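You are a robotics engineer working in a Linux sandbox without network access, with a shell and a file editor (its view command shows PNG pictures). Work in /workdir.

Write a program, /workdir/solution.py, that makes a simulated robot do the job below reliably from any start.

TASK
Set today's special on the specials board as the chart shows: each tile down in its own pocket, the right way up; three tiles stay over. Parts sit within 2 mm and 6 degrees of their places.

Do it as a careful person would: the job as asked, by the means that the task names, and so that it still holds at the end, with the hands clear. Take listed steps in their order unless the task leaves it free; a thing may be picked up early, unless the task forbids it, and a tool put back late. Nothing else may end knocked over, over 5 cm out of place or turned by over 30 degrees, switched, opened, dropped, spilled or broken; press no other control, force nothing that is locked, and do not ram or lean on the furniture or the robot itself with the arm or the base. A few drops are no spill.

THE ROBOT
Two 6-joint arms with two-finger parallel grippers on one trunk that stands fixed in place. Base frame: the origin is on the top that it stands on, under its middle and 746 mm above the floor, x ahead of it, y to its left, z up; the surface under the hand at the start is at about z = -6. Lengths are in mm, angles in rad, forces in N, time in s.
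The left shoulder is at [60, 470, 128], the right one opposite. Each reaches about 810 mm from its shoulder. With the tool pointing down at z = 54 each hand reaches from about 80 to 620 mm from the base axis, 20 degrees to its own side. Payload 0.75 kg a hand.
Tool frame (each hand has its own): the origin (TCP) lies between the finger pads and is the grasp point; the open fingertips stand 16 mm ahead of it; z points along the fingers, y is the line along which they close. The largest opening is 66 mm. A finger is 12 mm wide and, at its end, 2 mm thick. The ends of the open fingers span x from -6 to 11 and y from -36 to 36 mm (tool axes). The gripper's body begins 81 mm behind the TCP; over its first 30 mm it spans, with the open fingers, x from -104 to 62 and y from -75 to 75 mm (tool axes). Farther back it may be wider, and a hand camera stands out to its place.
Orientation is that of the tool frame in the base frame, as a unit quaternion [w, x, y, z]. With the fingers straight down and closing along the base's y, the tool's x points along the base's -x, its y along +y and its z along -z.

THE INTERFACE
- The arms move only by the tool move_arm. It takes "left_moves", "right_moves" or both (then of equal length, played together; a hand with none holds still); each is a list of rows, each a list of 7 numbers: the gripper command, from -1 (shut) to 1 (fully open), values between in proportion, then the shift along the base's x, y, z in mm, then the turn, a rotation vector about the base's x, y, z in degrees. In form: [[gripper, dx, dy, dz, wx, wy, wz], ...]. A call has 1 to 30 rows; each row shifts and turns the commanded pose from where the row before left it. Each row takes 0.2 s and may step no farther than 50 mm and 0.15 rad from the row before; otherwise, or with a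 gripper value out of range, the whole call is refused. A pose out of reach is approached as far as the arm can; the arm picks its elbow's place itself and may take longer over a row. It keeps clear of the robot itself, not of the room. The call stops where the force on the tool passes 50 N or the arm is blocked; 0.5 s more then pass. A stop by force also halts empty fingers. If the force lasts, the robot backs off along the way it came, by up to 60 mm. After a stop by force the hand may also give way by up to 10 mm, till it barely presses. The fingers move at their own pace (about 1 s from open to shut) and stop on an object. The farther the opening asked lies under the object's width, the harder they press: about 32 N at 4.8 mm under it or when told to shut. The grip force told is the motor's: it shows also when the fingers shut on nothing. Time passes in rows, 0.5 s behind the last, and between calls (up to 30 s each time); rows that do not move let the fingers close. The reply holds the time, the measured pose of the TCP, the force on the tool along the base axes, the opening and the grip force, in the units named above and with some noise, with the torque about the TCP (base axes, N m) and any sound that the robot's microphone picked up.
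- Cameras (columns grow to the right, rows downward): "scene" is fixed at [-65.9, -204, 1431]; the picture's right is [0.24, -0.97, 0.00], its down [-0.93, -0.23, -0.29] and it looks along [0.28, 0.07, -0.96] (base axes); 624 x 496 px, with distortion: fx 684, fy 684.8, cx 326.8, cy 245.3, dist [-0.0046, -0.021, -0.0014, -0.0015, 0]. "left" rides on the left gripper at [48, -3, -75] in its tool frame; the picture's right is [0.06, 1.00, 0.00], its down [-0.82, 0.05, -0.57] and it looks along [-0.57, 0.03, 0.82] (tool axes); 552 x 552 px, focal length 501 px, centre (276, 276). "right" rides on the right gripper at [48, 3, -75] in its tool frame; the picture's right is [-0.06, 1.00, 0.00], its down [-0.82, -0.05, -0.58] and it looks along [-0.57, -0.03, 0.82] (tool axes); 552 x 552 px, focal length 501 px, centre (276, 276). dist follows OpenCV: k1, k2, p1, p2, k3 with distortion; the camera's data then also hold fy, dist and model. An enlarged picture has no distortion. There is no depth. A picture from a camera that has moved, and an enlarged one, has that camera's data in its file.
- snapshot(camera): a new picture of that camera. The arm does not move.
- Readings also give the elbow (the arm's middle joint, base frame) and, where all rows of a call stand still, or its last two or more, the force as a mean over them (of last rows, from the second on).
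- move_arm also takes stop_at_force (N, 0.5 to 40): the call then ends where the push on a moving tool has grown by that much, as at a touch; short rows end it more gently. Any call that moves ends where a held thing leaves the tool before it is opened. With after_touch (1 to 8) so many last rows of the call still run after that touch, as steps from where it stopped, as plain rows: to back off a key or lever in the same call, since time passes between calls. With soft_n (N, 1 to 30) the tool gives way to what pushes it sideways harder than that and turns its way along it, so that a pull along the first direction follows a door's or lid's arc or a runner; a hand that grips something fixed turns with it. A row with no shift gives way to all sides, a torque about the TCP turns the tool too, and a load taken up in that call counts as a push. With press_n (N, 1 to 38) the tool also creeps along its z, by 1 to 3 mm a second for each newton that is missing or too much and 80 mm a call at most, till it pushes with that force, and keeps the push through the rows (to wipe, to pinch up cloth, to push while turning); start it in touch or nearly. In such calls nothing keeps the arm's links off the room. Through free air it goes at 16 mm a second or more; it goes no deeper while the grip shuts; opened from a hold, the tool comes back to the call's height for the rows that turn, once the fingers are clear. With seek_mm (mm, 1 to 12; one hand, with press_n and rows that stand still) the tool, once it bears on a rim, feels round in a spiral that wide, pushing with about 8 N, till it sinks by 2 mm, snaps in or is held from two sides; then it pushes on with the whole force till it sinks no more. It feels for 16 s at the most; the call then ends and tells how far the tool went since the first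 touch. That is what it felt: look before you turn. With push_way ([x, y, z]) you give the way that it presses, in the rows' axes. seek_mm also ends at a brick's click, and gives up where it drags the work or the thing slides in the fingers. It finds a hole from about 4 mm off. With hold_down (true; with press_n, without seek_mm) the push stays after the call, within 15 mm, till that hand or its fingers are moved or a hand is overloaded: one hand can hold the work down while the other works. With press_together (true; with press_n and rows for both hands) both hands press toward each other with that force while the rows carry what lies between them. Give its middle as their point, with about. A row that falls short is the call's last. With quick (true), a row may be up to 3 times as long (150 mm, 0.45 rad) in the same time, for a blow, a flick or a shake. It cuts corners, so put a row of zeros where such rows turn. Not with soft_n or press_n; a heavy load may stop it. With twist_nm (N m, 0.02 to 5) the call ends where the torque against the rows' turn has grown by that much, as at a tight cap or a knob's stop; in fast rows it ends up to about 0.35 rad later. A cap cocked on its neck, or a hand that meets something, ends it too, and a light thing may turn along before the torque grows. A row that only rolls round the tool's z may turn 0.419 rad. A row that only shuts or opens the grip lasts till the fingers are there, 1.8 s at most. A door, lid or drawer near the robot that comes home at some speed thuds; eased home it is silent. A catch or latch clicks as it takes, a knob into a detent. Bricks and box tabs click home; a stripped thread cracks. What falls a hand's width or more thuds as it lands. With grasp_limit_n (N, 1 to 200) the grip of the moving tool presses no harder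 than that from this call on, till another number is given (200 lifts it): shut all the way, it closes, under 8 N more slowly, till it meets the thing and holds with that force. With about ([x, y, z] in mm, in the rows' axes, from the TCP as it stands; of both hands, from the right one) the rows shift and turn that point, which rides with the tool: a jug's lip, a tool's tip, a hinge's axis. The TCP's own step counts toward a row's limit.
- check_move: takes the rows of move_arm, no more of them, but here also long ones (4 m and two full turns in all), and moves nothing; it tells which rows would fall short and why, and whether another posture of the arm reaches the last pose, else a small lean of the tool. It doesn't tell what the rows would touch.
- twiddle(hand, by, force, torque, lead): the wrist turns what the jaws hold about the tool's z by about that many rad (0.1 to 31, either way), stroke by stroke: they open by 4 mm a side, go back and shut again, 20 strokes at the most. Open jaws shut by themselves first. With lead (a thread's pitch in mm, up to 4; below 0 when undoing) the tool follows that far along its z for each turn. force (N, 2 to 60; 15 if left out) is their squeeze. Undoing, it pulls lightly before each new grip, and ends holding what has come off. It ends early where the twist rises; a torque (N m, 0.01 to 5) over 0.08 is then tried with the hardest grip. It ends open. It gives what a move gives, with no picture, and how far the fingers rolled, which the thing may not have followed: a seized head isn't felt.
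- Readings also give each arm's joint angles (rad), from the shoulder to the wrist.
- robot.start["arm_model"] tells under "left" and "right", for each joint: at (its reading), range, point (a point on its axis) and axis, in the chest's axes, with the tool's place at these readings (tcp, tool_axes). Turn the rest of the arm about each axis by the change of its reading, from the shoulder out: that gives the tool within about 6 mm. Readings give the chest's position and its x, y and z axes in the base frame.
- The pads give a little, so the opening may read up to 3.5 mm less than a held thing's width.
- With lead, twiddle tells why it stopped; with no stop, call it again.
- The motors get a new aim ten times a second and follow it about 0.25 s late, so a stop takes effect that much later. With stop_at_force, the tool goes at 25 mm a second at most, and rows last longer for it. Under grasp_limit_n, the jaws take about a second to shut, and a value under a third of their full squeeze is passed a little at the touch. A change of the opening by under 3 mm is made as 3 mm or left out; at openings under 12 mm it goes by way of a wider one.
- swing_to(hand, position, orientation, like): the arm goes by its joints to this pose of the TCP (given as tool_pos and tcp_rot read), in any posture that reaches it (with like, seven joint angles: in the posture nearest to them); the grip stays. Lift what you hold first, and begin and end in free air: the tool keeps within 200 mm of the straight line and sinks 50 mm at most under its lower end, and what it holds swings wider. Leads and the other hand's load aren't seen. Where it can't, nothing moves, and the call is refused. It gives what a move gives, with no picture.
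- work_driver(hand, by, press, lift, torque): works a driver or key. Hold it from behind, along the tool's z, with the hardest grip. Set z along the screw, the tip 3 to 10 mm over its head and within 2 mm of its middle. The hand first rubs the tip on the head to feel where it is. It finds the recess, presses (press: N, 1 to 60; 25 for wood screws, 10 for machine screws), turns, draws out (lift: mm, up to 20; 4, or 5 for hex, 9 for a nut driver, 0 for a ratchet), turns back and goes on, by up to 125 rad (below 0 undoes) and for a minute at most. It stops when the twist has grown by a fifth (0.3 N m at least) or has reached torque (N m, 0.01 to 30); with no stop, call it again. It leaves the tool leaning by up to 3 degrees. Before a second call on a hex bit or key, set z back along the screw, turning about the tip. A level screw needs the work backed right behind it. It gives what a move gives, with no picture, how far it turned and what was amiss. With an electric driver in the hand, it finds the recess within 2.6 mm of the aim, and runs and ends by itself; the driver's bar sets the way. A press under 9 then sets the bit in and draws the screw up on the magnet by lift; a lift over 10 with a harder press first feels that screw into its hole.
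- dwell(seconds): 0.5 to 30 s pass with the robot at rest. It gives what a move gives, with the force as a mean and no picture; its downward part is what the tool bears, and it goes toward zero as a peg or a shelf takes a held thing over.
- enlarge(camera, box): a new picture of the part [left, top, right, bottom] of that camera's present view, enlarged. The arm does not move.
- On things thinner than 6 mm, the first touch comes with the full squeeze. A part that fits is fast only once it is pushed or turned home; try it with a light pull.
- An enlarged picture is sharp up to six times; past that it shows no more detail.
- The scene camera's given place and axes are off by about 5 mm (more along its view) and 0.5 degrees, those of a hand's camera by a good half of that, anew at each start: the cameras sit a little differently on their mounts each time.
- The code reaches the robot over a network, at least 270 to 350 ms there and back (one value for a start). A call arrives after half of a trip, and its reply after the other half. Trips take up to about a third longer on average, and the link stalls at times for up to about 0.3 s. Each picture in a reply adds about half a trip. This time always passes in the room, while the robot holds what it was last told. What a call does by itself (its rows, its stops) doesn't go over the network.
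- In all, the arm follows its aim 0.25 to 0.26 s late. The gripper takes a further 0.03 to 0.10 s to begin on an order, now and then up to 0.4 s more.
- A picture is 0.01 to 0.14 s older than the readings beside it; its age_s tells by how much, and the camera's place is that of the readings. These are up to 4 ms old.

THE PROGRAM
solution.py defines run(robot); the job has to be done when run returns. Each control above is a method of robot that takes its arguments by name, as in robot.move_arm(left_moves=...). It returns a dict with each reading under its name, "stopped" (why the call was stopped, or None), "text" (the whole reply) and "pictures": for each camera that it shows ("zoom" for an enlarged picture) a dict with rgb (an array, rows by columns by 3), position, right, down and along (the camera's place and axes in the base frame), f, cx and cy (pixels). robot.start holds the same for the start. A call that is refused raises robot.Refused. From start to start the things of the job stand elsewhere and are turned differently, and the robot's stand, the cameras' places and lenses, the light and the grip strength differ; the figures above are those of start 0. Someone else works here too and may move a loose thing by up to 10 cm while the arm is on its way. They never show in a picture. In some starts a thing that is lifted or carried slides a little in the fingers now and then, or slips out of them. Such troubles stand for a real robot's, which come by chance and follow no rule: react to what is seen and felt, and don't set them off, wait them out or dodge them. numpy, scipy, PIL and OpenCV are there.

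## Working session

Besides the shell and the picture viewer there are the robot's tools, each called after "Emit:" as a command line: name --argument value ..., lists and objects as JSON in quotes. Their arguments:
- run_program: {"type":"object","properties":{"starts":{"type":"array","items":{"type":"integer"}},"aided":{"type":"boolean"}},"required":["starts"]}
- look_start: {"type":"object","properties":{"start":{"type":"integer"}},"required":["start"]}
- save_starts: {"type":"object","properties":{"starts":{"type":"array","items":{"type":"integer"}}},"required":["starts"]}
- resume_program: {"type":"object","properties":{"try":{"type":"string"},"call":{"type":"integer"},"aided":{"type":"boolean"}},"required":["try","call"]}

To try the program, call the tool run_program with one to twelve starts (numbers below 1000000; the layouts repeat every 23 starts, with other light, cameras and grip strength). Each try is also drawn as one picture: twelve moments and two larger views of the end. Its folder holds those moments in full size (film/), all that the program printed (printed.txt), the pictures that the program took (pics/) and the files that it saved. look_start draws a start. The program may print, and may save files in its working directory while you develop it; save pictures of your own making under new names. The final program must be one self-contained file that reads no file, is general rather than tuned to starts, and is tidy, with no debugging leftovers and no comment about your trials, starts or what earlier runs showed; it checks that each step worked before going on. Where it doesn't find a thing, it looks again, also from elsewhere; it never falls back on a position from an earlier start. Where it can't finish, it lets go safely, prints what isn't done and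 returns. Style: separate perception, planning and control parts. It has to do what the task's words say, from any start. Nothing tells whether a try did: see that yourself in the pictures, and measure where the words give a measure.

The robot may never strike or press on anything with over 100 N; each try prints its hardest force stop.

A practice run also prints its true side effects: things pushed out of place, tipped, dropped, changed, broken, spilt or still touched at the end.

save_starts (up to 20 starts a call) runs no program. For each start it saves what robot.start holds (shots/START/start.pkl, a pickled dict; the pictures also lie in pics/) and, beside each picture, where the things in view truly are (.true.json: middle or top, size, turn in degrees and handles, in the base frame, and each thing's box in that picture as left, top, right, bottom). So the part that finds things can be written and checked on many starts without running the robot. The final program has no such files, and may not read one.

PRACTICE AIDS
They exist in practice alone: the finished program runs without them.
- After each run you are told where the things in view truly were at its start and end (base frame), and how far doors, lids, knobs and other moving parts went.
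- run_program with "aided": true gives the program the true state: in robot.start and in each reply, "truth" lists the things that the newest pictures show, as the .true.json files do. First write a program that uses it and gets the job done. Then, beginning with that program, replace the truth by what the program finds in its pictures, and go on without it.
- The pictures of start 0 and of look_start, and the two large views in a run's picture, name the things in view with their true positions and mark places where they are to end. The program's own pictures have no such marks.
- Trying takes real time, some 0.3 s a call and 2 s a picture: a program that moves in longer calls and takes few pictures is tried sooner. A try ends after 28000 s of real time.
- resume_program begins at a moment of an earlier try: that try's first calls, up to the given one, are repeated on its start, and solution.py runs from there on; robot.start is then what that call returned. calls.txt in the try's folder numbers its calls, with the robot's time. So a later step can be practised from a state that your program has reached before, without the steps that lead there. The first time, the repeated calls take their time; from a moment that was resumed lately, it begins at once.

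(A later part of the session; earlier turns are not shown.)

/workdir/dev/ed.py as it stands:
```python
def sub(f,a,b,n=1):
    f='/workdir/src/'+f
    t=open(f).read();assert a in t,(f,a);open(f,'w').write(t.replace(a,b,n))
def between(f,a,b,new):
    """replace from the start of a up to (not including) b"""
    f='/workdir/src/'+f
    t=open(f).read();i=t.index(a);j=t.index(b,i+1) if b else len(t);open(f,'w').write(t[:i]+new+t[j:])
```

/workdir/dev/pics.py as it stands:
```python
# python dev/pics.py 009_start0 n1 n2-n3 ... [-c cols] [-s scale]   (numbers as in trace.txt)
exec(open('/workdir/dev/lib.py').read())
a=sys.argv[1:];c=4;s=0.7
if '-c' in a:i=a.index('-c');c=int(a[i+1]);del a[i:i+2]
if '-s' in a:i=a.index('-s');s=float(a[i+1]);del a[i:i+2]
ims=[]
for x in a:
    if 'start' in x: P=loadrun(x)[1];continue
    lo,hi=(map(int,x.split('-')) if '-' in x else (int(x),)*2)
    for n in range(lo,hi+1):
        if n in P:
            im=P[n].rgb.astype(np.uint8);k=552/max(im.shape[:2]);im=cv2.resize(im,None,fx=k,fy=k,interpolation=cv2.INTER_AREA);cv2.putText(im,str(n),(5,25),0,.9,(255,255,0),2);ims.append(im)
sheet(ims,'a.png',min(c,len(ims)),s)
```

```bash
cd /workdir; cp solution.py dev/solution_v1.py; tail -1 runs/011_start*/trace.txt; grep -c MISHAP runs/011_start*/trace.txt; grep -h "MISHAP\|TEXT\|STOPPED" runs/011_start0/trace.txt | cut -c1-200; awk '/move_tile/{n++} n==4' runs/011_start0/trace.txt | cut -c1-170; grep -h "MISHAP\|TEXT\|STOPPED\|move_tile" runs/011_start6/trace.txt | cut -c1-200 | head -32
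```

```text
runs/011_start0/trace.txt:1
runs/011_start6/trace.txt:15
 504  753.6    MISHAP the tile doesn't show in the hand
 128  221.8  move_tile <B [ 530.6 -349.6   18.9] h-25.9 t0.0> (0,3)
 128  221.8   take <B [ 530.6 -349.6   18.9] h-25.9 t0.0> (0,3)
 128  221.8    plan_grasp -> G(right [ 527.3 -347.9   25.1] h154.1 t0.0 w42.0)
 128  221.8    look [ 530.64 -349.57   18.91] 170.0 (right) R
 130  226.7    look -> P
 130  226.7     note -> (<B! [ 529.6 -345.8   24.1] h-25.9 t0.1>,<E [ 383.3 -309.4   18.9] h-88.6 t0.0>,<? [ 379.9 -218.5   18.9] h-87.5 t0.0>)
 130  226.7    sight_tile -> <B! [ 529.6 -345.8   24.1] h-25.9 t0.1>
 130  226.7    plan_grasp -> G(right [ 526.3 -344.2   30.3] h154.1 t0.1 w42.0)
 132  229.8    settle [1] [-0.2 -0.5 -0.6  0.1  0.  -0. ]
 133  229.8     note -> (<B! [ 529.5 -346.3   23.7] h-26.1 t0.5>)
 133  229.8    sight_tile -> <B! [ 529.5 -346.3   23.7] h-26.1 t0.5>
 134  231.7    settle [1] [ 0.7 -0.2  0.4 -0.1 -0.  -0.2]
 137  235.0    lower [3] [ 0.5  0.9  0.2  0.2  0.2 -0. ]
 138  236.7    set_opening [1] 30.0 gap 40.8
 139  237.9   insert (0,3)
 141  242.1     sight_held [1] [3.5 0.1 5.9] [-0.2 -0.2 -0. ] gap 40.8
 141  242.1     fit_board -> Fit([368.1 -23.5  15.3] h-88.2 t0.2 s0.97 n103)
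 141  242.1    sight_seat [1] tile-seat [ 1.  -0.  43.2  0.6  0.1  0.2] seat-known [ 0.   0.1  0.3 -0.1 -0.1  0. ]
 142  244.1    settle [1] [ 0.5 -1.   0.9  0.2 -0.1 -0.4]
 143  245.3    settle [1] [ 0.6  0.6  0.7 -0.  -0.2  0. ]
 144  245.3     sight_held [1] [3.5 0.1 5.9] [-0.3 -0.3  0. ] gap 40.8
 144  245.3     fit_board -> Fit([368.1 -23.7  15.4] h-88.1 t0.2 s0.92 n79)
 144  245.3    sight_seat [1] tile-seat [ 0.2  0.2  6.5 -0.2  0.1  0.1] seat-known [-0.  -0.1  0.4 -0.1 -0.1  0. ]
 144  245.3    settle [0] [ 0.2  0.3  0.4 -0.2  0.1  0.1]
 146  248.2    lower [2] [ 0.4  0.3  0.8 -0.5  0.6  0.1]
 147  248.2     sight_held [1] [3.4 0.1 6. ] [-0.2 -0.7  0.1] gap 40.8
 147  248.2     fit_board -> Fit([368.2 -23.7  15.4] h-88.1 t0.1 s0.93 n64)
 147  248.2    sight_seat [1] tile-seat [ 0.1 -0.1  0.1 -0.2  0.5  0.1] seat-known [ 0.1 -0.1  0.4 -0.1 -0.1  0. ]
 147  248.2   let_go
 148  250.7    set_opening [1] 54.0 gap 53.8
 148  250.7   check_seat (0,3)
 148  250.7    look [410.84 -42.21  28.01] 150.0 (right,left,right) R
 151  253.3    look -> P
 151  253.3    note -> (<B! [411.1 -42.4  27.6] h-88.2 t2.1>,<U! [409.8  -2.4  28. ] h-88.0 t0.7>)
 151  253.3    fit_board -> Fit([368.2 -23.3  15.2] h-88.2 t0.2 s0.97 n156)
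 151  253.3    is_seated [0] True B [ 0.1 -0.5 -0.6  2.2 -0.  -0. ]
 151  253.3   check_seat -> True
  48   90.3  move_tile <U [ 284.3 -165.9   21.3] h-12.1 t0.0> (0,2)
  70  127.3  move_tile <$ [ 279.  -415.2   21.3] h12.1 t0.0> (2,1)
  97  163.3  move_tile <B [ 430.4 -328.6   21.3] h75.3 t0.0> (0,3)
 122  198.0  move_tile <8 [ 516.4 -155.4   21.3] h19.7 t0.0> (2,2)
 144  232.0  move_tile <8 [180.9 -14.2  15. ] h-90.9 t0.6> (2,2)
 178  268.9  move_tile <R! [ 414.1 -418.6   15. ] h-13.2 t1.4> (1,3)
 206  305.1  move_tile <N [ 279.7 -290.8   21.3] h84.8 t0.0> (0,5)
 234  342.2  move_tile <E! [ 370.6 -247.7   25.7] h-94.0 t0.5> (1,5)
 262  374.1  move_tile <E [395.3 281.4  21.3] h97.1 t0.0> (0,4)
 286  416.6  move_tile <Y [292.7 351.8  21.3] h-124.0 t0.0> (1,4)
 379  514.0    MISHAP a tile doesn't go into its pocket
 389  527.5  move_tile <Y [181.9 158.9  14.5] h-90.8 t0.2> (1,4)
 448  588.9    MISHAP a tile doesn't go into its pocket
 459  603.8  move_tile <U! [181.9  52.9  12.9] h-92.0 t0.9> (0,2)
 487  634.2  move_tile <0! [395.9 395.   23.9] h-179.0 t3.6> (2,4)
 515  673.7  move_tile <N! [415.2 -51.3  22.3] h-89.4 t4.0> (1,1)
 521  691.3    MISHAP a tile isn't where it was
 535  725.2  move_tile <E [182.3 -17.1  21.3] h-90.5 t0.0> (0,4)
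 563  760.4  move_tile <E [568.9 388.5  21.3] h49.0 t0.0> (0,1)
 589  804.1  move_tile <5 [485.6 504.5  21.3] h68.5 t0.0> (2,3)
 620  852.2  move_tile <R [350.7 555.   21.3] h-105.3 t0.0> (0,0)
 707  952.1    MISHAP a tile doesn't go into its pocket
 717  965.0  move_tile <R [182.2  54.5  14.4] h-90.6 t0.6> (0,0)
 747 1003.1  move_tile <N [485.2 278.2  21.3] h162.6 t0.0> (1,1)
 775 1038.3  move_tile <O! [293.4 433.1  24.4] h97.6 t0.4> (1,0)
 802 1073.0  move_tile <Y! [182.7 125.5  14.6] h-90.8 t0.9> (1,4)
 838 1123.1    MISHAP a tile doesn't go into its pocket
 847 1135.0  move_tile <Y [181.5  55.   14.4] h-91.2 t0.1> (1,4)
 884 1183.6    MISHAP a tile doesn't go into its pocket
 895 1197.6  move_tile <Y [180.9  55.5  14.7] h-91.1 t0.1> (1,4)
 932 1246.6    MISHAP a tile doesn't go into its pocket
 942 1259.6  move_tile <Y [181.7  55.2  14.6] h-90.8 t0.2> (1,4)tail: option used in invalid context -- 1
```

View /workdir/runs/011_start0/film.png

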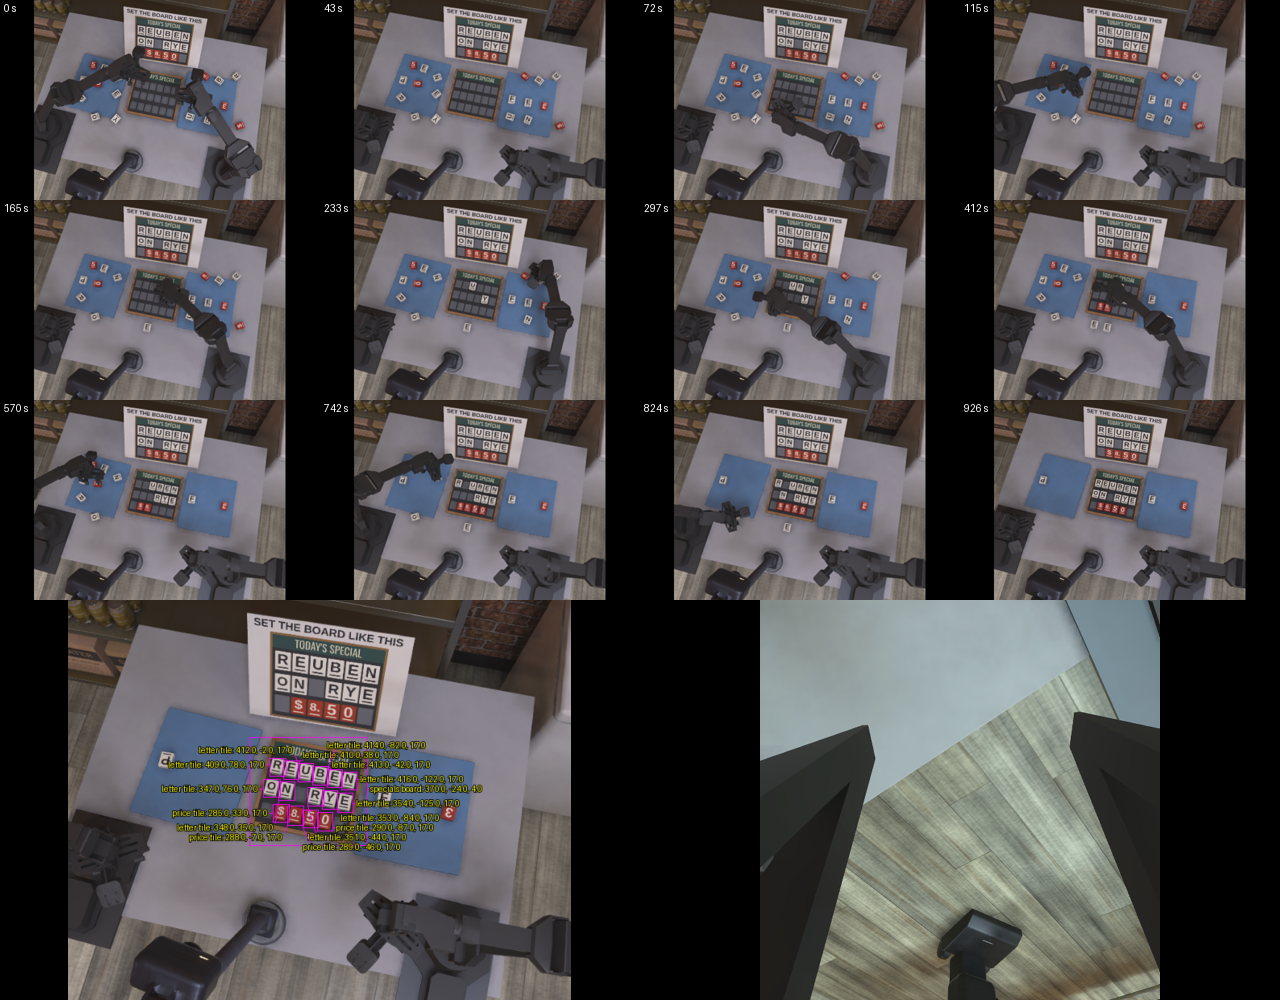

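```bash
cd /workdir && grep END runs/011_start*/trace.txt; grep calibrate runs/011_start6/trace.txt; awk '$1>=297 && $1<=335 || $1>=630 && $1<=660 || $1>=812 && $1<=830' runs/011_start6/trace.txt | grep -v "settle\|look" | cut -c1-150
```

```text
runs/011_start0/trace.txt: 628  925.7  END real 925 cpu 40
runs/011_start6/trace.txt:1313 1752.1  END real 1882 cpu 86
  37   82.0   calibrate [0] [364.8  52.7  17.5] h-90.9 t0.0 13/13 [-34.7  -9.8   5.6  54.1  11.6  18.6  -1.9   1.9  -4.4   0.2   2.7  -0.5] [ -6.9  -5.1  -2.   51.2 -42.  -19.4  -1.3  -0.6  -0.8  -0.8  -1.7  -0.1]
 297  430.9   insert (1,4)
 299  434.5     sight_held [1] [4.6 0.2 6.5] [-1.  -0.5 -0.2] gap 40.7
 299  434.5     fit_board -> Fit([365.   52.4  17.7] h-90.9 t0.1 s0.97 n38)
 299  434.5    sight_seat [1] tile-seat [ 1.8 -0.3 45.  -0.4 -0.4 -0.1] seat-known [ 0.7  0.2  0.2 -0.1 -0.  -0.1]
 302  437.4     sight_held [1] [4.7 0.2 6.4] [-0.9 -1.  -0.2] gap 40.7
 302  437.4     fit_board -> Fit([365.1  52.2  17.6] h-90.8 t0.0 s1.00 n14)
 302  437.4    sight_seat [1] tile-seat [-1.1 -0.   8.  -0.5  0.6  0.2] seat-known [ 0.8  0.   0.  -0.  -0.  -0. ]
 311  447.5    lower [4] [ 0.3 -0.3  0.8  0.4 -0.1 -0.1]
 312  447.5     sight_held [1] [4.8 0.2 6.3] [-0.8 -1.6 -0.2] gap 40.7
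 312  447.5     fit_board -> None
 312  447.5    sight_seat [1] None
 316  451.6     sight_held [1] [4.6 0.2 6.5] [-1.1 -0.8 -0.2] gap 40.7
 316  451.6     fit_board -> Fit([365.2  52.3  17.6] h-90.9 t0.1 s0.97 n37)
 316  451.6    sight_seat [1] tile-seat [-0.5 -1.1 43.5  0.5 -0.5 -0.2] seat-known [ 0.9  0.2  0.1 -0.1 -0.  -0.1]
 322  457.4     sight_held [1] [4.7 0.2 6.3] [-0.7 -1.4 -0.2] gap 40.7
 322  457.4     fit_board -> Fit([365.3  52.1  17.6] h-90.8 t0.0 s1.00 n12)
 322  457.4    sight_seat [1] tile-seat [-0.2  0.4  7.3 -0.6  0.6 -0.2] seat-known [ 1. -0.  0. -0. -0. -0.]
 325  461.2    lower [3] [ 0.2  0.2  0.9 -0.1  0.3 -0. ]
 326  461.2     sight_held [1] [4.8 0.2 6.3] [-0.8 -1.6 -0.2] gap 40.7
 326  461.2     fit_board -> None
 326  461.2    sight_seat [1] None
 330  465.3     sight_held [1] [4.6 0.2 6.4] [-0.9 -0.9 -0.1] gap 40.7
 330  465.3     fit_board -> Fit([365.3  52.3  17.7] h-90.9 t0.1 s0.97 n33)
 330  465.3    sight_seat [1] tile-seat [-0.4 -1.5 42.2  0.4 -0.2  0. ] seat-known [ 1.   0.2  0.2 -0.1 -0.  -0.1]
 334  469.1     sight_held [1] [4.7 0.2 6.3] [-0.7 -1.5 -0.2] gap 40.7
 334  469.1     fit_board -> Fit([365.3  52.3  17.6] h-90.8 t0.0 s1.00 n11)
 334  469.1    sight_seat [1] tile-seat [ 0.1  0.3  6.2 -0.8  0.3 -0.4] seat-known [ 1.   0.2  0.1 -0.  -0.  -0. ]
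 630  873.7    lower [3] [-0.3 -0.3 -0.9 -0.4  0.5 -0.1]
 631  875.3    set_opening [1] 30.0 gap 40.7
 632  876.5   insert (0,0)
 634  880.8     sight_held [1] [3.6 0.4 4.7] [ 0.3 -1.4  0. ] gap 40.7
 634  880.8     fit_board -> Fit([364.7  52.3  18. ] h-90.9 t0.1 s0.97 n29)
 634  880.8    sight_seat [1] tile-seat [-3.   2.3 40.6  0.4  0.4  0.3] seat-known [ 0.2 -0.1  0.6  0.1 -0.   0. ]
 637  883.5     sight_held [1] [3.6 0.3 4.5] [-0.1 -1.7 -0.1] gap 40.7
 637  883.5     fit_board -> Fit([365.   52.3  18.1] h-90.9 t0.1 s1.00 n17)
 637  883.5    sight_seat [1] tile-seat [1.  0.8 7.7 0.3 0.5 0.1] seat-known [ 0.7 -0.2  0.7  0.1 -0.  -0. ]
 642  889.5    lower [3] [-0.1 -0.2  0.2  0.2  0.3 -0.1]
 643  889.5     sight_held [1] [3.6 0.4 4.5] [-0.1 -1.7 -0.1] gap 40.7
 643  889.5     fit_board -> None
 643  889.5    sight_seat [1] None
 647  893.5     sight_held [1] [3.5 0.3 4.7] [ 0.  -1.5 -0. ] gap 40.7
 647  893.5     fit_board -> Fit([364.9  52.4  17.9] h-90.9 t0.1 s0.96 n27)
 647  893.5    sight_seat [1] tile-seat [-0.2  0.8 40.2  0.1  0.2  0.1] seat-known [ 0.4 -0.   0.5  0.1 -0.  -0. ]
 651  897.3     sight_held [1] [3.6 0.3 4.5] [-0.1 -1.7 -0.1] gap 40.7
 651  897.3     fit_board -> Fit([365.   52.4  18. ] h-90.9 t0.1 s1.00 n12)
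 651  897.3    sight_seat [1] tile-seat [-0.1 -0.5  8.2  0.3  0.1  0.1] seat-known [ 0.6 -0.1  0.6  0.1 -0.  -0.1]
 657  904.2    lower [3] [-0.1 -0.5  0.8  0.1  0.2 -0.1]
 658  904.2     sight_held [1] [3.5 0.4 4.8] [-0.1 -2.6 -0.1] gap 40.7
 658  904.2     fit_board -> None
 658  904.2    sight_seat [1] None
 812 1084.8    lower [3] [-0.4  0.2  0.4  0.4 -0.1 -0.3]
 813 1086.4    set_opening [1] 30.0 gap 40.7
 814 1087.6   insert (1,4)
 816 1090.6     sight_held [1] [3.7 0.3 6.6] [-0.  -0.1 -0.1] gap 40.7
 816 1090.6     fit_board -> None
 816 1090.6    sight_seat [1] None
 816 1090.6    find_board_again
 818 1093.5     fit_board -> Fit([364.3  52.5  17.5] h-91.0 t0.0 s1.00 n67)
 820 1096.5     sight_held [1] [3.7 0.3 6.6] [-0.  -0.2 -0.1] gap 40.7
 820 1096.5     fit_board -> None
 820 1096.5    sight_seat [1] None
 820 1096.5    find_board_again
 822 1099.5     fit_board -> Fit([364.4  52.7  17.5] h-91.0 t0.0 s1.00 n55)
 824 1102.5     sight_held [1] [3.7 0.3 6.6] [ 0.  -0.2 -0. ] gap 40.7
 824 1102.5     fit_board -> None
 824 1102.5    sight_seat [1] None
 824 1102.5    find_board_again
 826 1105.4     fit_board -> Fit([364.6  52.7  17.5] h-91.0 t0.0 s1.00 n53)
 828 1108.4     sight_held [1] [3.7 0.3 6.6] [-0.  -0.2 -0. ] gap 40.7
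 828 1108.4     fit_board -> None
 828 1108.4    sight_seat [1] None
 828 1108.4    find_board_again
 830 1111.4     fit_board -> Fit([364.3  52.7  17.5] h-91.0 t0.0 s1.00 n50)
```

```bash
cd /workdir && python dev/pics.py 011_start6 299 312 634 643 816 818 011_start0 147 504 -c 4 -s 0.7; awk '$1>=500 && $1<=505' runs/011_start0/trace.txt | cut -c1-150;  awk '$1>=508 && $1<=521' runs/011_start6/trace.txt | grep note | cut -c1-450
```

```text
 501  750.4    lower [3] [0.4 0.7 0.8 0.2 0.3 0.2]
 502  752.3    set_opening [1] 22.0 gap 32.8
 504  753.6    MISHAP the tile doesn't show in the hand
 504  753.6  recover (1,1) 2
 504  753.6   set_aside (1,1)
 504  753.6    free_place -> [182.   74.   12.1] h-88.2 t0.0
 513  669.0    note -> (<$! [284.4 113.   30.6] h-90.5 t0.6>,<8! [283.3  73.2  30.3] h-90.9 t0.8>,<0! [282.3  -7.7  33.3] h-90.5 t2.5>)
 515  673.7    note -> (<N! [415.2 -51.3  22.3] h-89.4 t4.0>,<B! [408.1  31.8  31. ] h-90.2 t3.1>,<0! [281.5  -6.3  29.9] h-90.9 t0.5>,<E! [346.8 -49.4  25.3] h-90.1 t3.9>,<? [344.7  32.7  30.4] h-90.8 t0.0>)
 519  688.0     note -> (<N! [405.2 -48.3  30.7] h-90.7 t1.0>)
 521  691.3     note -> (<N! [405.2 -48.2  30.4] h-90.8 t1.3>)
```

View /workdir/view/a.png

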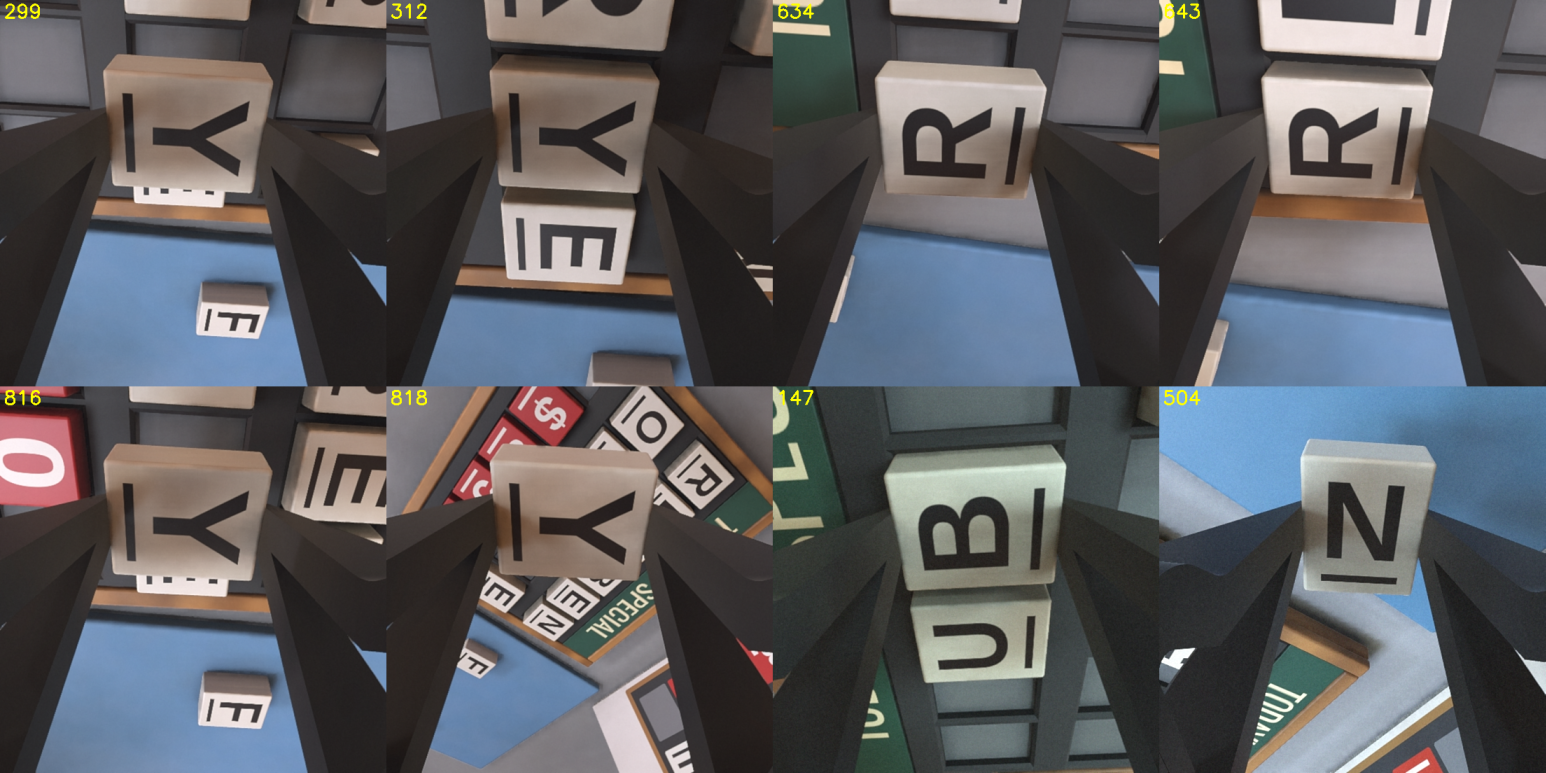

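```bash
cd /workdir && wc -l src/* && cat src/a_base.py src/b_picture.py
```

```text
   99 src/a_base.py
  138 src/b_picture.py
   99 src/c_board.py
  323 src/d_tiles.py
  121 src/e_model.py
   86 src/f_world.py
  189 src/g_plan.py
  117 src/h_arm.py
  370 src/i_job.py
 1542 total
"""Sets the tiles on the specials board as the chart shows.

Perception reads the chart and finds the board, the tiles and the fingertips in pictures.
Planning holds a self-calibrating model of each arm and chooses grasps and hand-overs.
Control moves the arms against their friction and checks every step.

Lengths are in mm and angles in rad. A pose is a 4 x 4 matrix. The frames of the board and of a
tile lie in the middle of the top face: x to the reader's right, y to the top of the text, z out.
"""
import itertools
from collections import Counter
from dataclasses import dataclass

import cv2
import numpy as np
from scipy.optimize import least_squares, linear_sum_assignment
from scipy.spatial.transform import Rotation

# ======================================================================================
# Geometry
# ======================================================================================

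UP = np.array([0.0, 0.0, 1.0])


def turn(vector):
    return cv2.Rodrigues(np.asarray(vector, float))[0]


def turn_vector(matrix):
    return Rotation.from_matrix(matrix).as_rotvec()


def nearest_turn(matrix):
    return Rotation.from_matrix(matrix).as_matrix()


def wrapped(angle):
    return (angle + np.pi) % (2 * np.pi) - np.pi


def pose(rotation=None, position=(0, 0, 0)):
    result = np.eye(4)
    if rotation is not None:
        result[:3, :3] = rotation
    result[:3, 3] = position
    return result


def inverse(frame):
    return pose(frame[:3, :3].T, -frame[:3, :3].T @ frame[:3, 3])


def apply(frame, points):
    return np.asarray(points, float) @ frame[:3, :3].T + frame[:3, 3]


def nudged(frame, step):
    """The frame shifted by step[:3] and turned about its own origin by step[3:]."""
    return pose(turn(step[3:]) @ frame[:3, :3], frame[:3, 3] + step[:3])


def difference(frame, origin):
    """The step that nudges origin into frame."""
    return np.r_[frame[:3, 3] - origin[:3, 3], turn_vector(frame[:3, :3] @ origin[:3, :3].T)]


def distance(frame, other):
    return np.linalg.norm(frame[:3, 3] - other[:3, 3])


def shifted(frame, shift):
    return pose(frame[:3, :3], frame[:3, 3] + shift)


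def flat_pose(position, heading):
    return pose(turn(UP * heading), position)


def heading_of(frame):
    return np.arctan2(frame[1, 0] - frame[0, 1], frame[0, 0] + frame[1, 1])


def tilt_of(frame):
    return np.arccos(np.clip(frame[2, 2], -1, 1))


def unit(vectors):
    return vectors / np.maximum(np.linalg.norm(vectors, axis=-1, keepdims=True), 1e-9)


def box_corners(low, high):
    return np.array(list(itertools.product(*zip(low, high))), float)


def rectangle(half_x, half_y, z=0.0):
    return np.array([[-half_x, half_y, z], [half_x, half_y, z],
                     [half_x, -half_y, z], [-half_x, -half_y, z]])


# ======================================================================================
# Perception: pictures
# ======================================================================================

def sample(image, pixels, outside=np.nan):
    """The image's values at pixels, an array of any shape that ends in (column, row)."""
    pixels = np.asarray(pixels, np.float32)
    grid = pixels.reshape(-1, pixels.shape[-2], 2)
    values = cv2.remap(image, grid, None, cv2.INTER_LINEAR, borderValue=(outside,) * 3)
    return values.reshape(pixels.shape[:-1] + image.shape[2:])


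class Picture:
    """An undistorted picture with its camera's pose in the base frame."""

    def __init__(self, data):
        self.matrix = np.array([[data["f"], 0, data["cx"] - 0.5],
                                [0, data.get("fy", data["f"]), data["cy"] - 0.5], [0, 0, 1]])
        rgb = np.ascontiguousarray(data["rgb"])
        if data.get("dist") is not None and np.any(data["dist"]):
            rgb = cv2.undistort(rgb, self.matrix, np.asarray(data["dist"], float))
        self.rgb = rgb.astype(np.float32)
        self.grey = cv2.cvtColor(self.rgb, cv2.COLOR_RGB2GRAY)
        self.focal = data["f"]
        axes = np.column_stack([data["right"], data["down"], data["along"]])
        self.camera = pose(nearest_turn(axes), data["position"])
        self.fingers = []

    @property
    def eye(self):
        return self.camera[:3, 3]

    def project(self, points):
        local = (np.asarray(points, float) - self.eye) @ self.camera[:3, :3]
        local[..., 2] = np.maximum(local[..., 2], 1.0)
        return (local @ self.matrix[:2].T) / local[..., 2:]

    def rays(self, pixels):
        pixels = np.asarray(pixels, float)
        full = np.concatenate([pixels, np.ones(pixels.shape[:-1] + (1,))], axis=-1)
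        return unit(full @ np.linalg.inv(self.matrix).T @ self.camera[:3, :3].T)

    def at_height(self, pixels, height):
        rays = self.rays(pixels)
        return self.eye + rays * (height - self.eye[2]) / np.minimum(rays[..., 2:], -1e-3)

    def scale_at(self, points):
        """Pixels per mm."""
        return self.focal / np.maximum((np.asarray(points) - self.eye) @ self.camera[:3, 2], 1.0)

    def hidden_by(self, solids):
        """The pixels behind the fingers or behind convex solids, each given by its corners."""
        mask = np.zeros(self.grey.shape, np.uint8)
        for corners in (*self.fingers, *solids):
            if ((corners - self.eye) @ self.camera[:3, 2]).min() > 1:
                cv2.fillConvexPoly(mask, cv2.convexHull(np.round(self.project(corners)).astype(np.int32)), 1)
        return mask > 0


LIGHTNESS, WARMTH, GREENNESS, ANY_COLOUR = range(4)


def colour_layers(rgb):
    """Lightness, warmth (wood against slate) and greenness, all free of the exposure."""
    red, green, blue = np.moveaxis(np.log(rgb + 12.0), -1, 0)
    return np.stack([(red + 2 * green + blue) / 4, red - blue, green - red], axis=-1)


def find_edges(picture, layers, points, tangents, rises, layer_of, reach):
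    """Looks up to reach (mm) across each edge: which are in view, which found, where, and across."""
    pixels = picture.project(points)
    tangent = picture.project(points + tangents) - pixels
    normal = unit(tangent[:, ::-1] * [1, -1])
    scale = np.sum((picture.project(points + rises) - pixels) * normal, axis=1)
    normal *= np.sign(scale)[:, None]
    span = np.clip(abs(scale) * reach, 3.0, 60.0)[:, None]
    offsets = np.arange(-int(span.max()) - 2, int(span.max()) + 3)
    lines = (pixels[:, None, None] + normal[:, None, None] * offsets[:, None]
             + tangent[:, None, None] * np.linspace(-2, 2, 5)[:, None, None])
    slopes = np.gradient(sample(layers, lines).mean(axis=1), axis=1)
    slopes = np.concatenate([slopes, np.linalg.norm(slopes, axis=2, keepdims=True)], axis=2)
    each = np.arange(len(points))
    slope = slopes[each, :, layer_of]
    in_view = np.isfinite(slope[:, abs(offsets) <= 3]).all(axis=1)
    peaks = (slope > np.roll(slope, 1, axis=1)) & (slope >= np.roll(slope, -1, axis=1)) & (abs(offsets) <= span)
    slope = np.nan_to_num(slope)
    at = np.argmax(slope * peaks * (1 - 0.6 * (offsets / span) ** 2), axis=1)
    before, peak, after = (slope[each, at + k] for k in (-1, 0, 1))
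    found = in_view & peaks[each, at] & (peak > 0.02)
    offset = offsets[at] + 0.5 * (after - before) / np.maximum(2 * peak - before - after, 1e-6)
    return in_view, found, pixels + normal * offset[:, None], normal


def pixel_jacobian(picture, points, origin):
    """How the points' pixels move as their frame, at origin, is nudged: n x 2 x 6."""
    rotation = picture.camera[:3, :3]
    local = (points - picture.eye) @ rotation
    depth = np.maximum(local[:, 2], 1.0)[:, None, None]
    shift = (rotation.T[:2] - local[:, :2, None] / depth * rotation.T[2]) * picture.focal / depth
    return np.concatenate([shift, np.cross((points - origin)[:, None], shift)], axis=2)


@dataclass
class Fit:
    frame: np.ndarray
    support: float            # the share of the edge points in view that were found in their places
    count: int
    information: np.ndarray   # the pose's inverse covariance, from the picture alone


def fit_edges(picture, layers, edges_from, guess, spread, reaches):
    """Refines a thing's pose on its edges; spread tells per axis how far the guess may be off.

    edges_from(eye) lists (point, tangent, way in which the layer rises, layer, weight).
    """
    prior = np.diag(1 / np.square(spread))
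    frame = guess
    for reach in reaches:
        points, tangents, rises, layer_of, weights = map(np.array, zip(*edges_from(apply(inverse(frame), picture.eye))))
        in_view, found, pixels, normal = find_edges(picture, layers, apply(frame, points), tangents @ frame[:3, :3].T,
                                                    rises @ frame[:3, :3].T, layer_of, reach)
        if found.sum() < 10:
            return None
        points, pixels, normal, weights = points[found], pixels[found], normal[found], weights[found]
        scale = picture.scale_at(apply(frame, points))
        noise = 1.0 + 0.25 * scale
        for tolerance in np.array([1.0, 0.6, 0.4, 0.25, 0.2, 0.2]) * reach:
            world = apply(frame, points)
            miss = np.sum((pixels - picture.project(world)) * normal, axis=1)
            slopes = np.einsum("ni,nij->nj", normal, pixel_jacobian(picture, world, frame[:3, 3]))
            weight = weights / (noise * (1 + (miss / np.maximum(tolerance * scale, 1.0)) ** 2)) ** 2
            information = slopes.T @ (slopes * weight[:, None])
            pull = slopes.T @ (weight * miss) + prior @ difference(guess, frame)
            frame = nudged(frame, np.linalg.solve(information + prior, pull))
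    count = int(np.sum(abs(miss) < noise))
    return Fit(frame, count / in_view.sum(), count, information)
```

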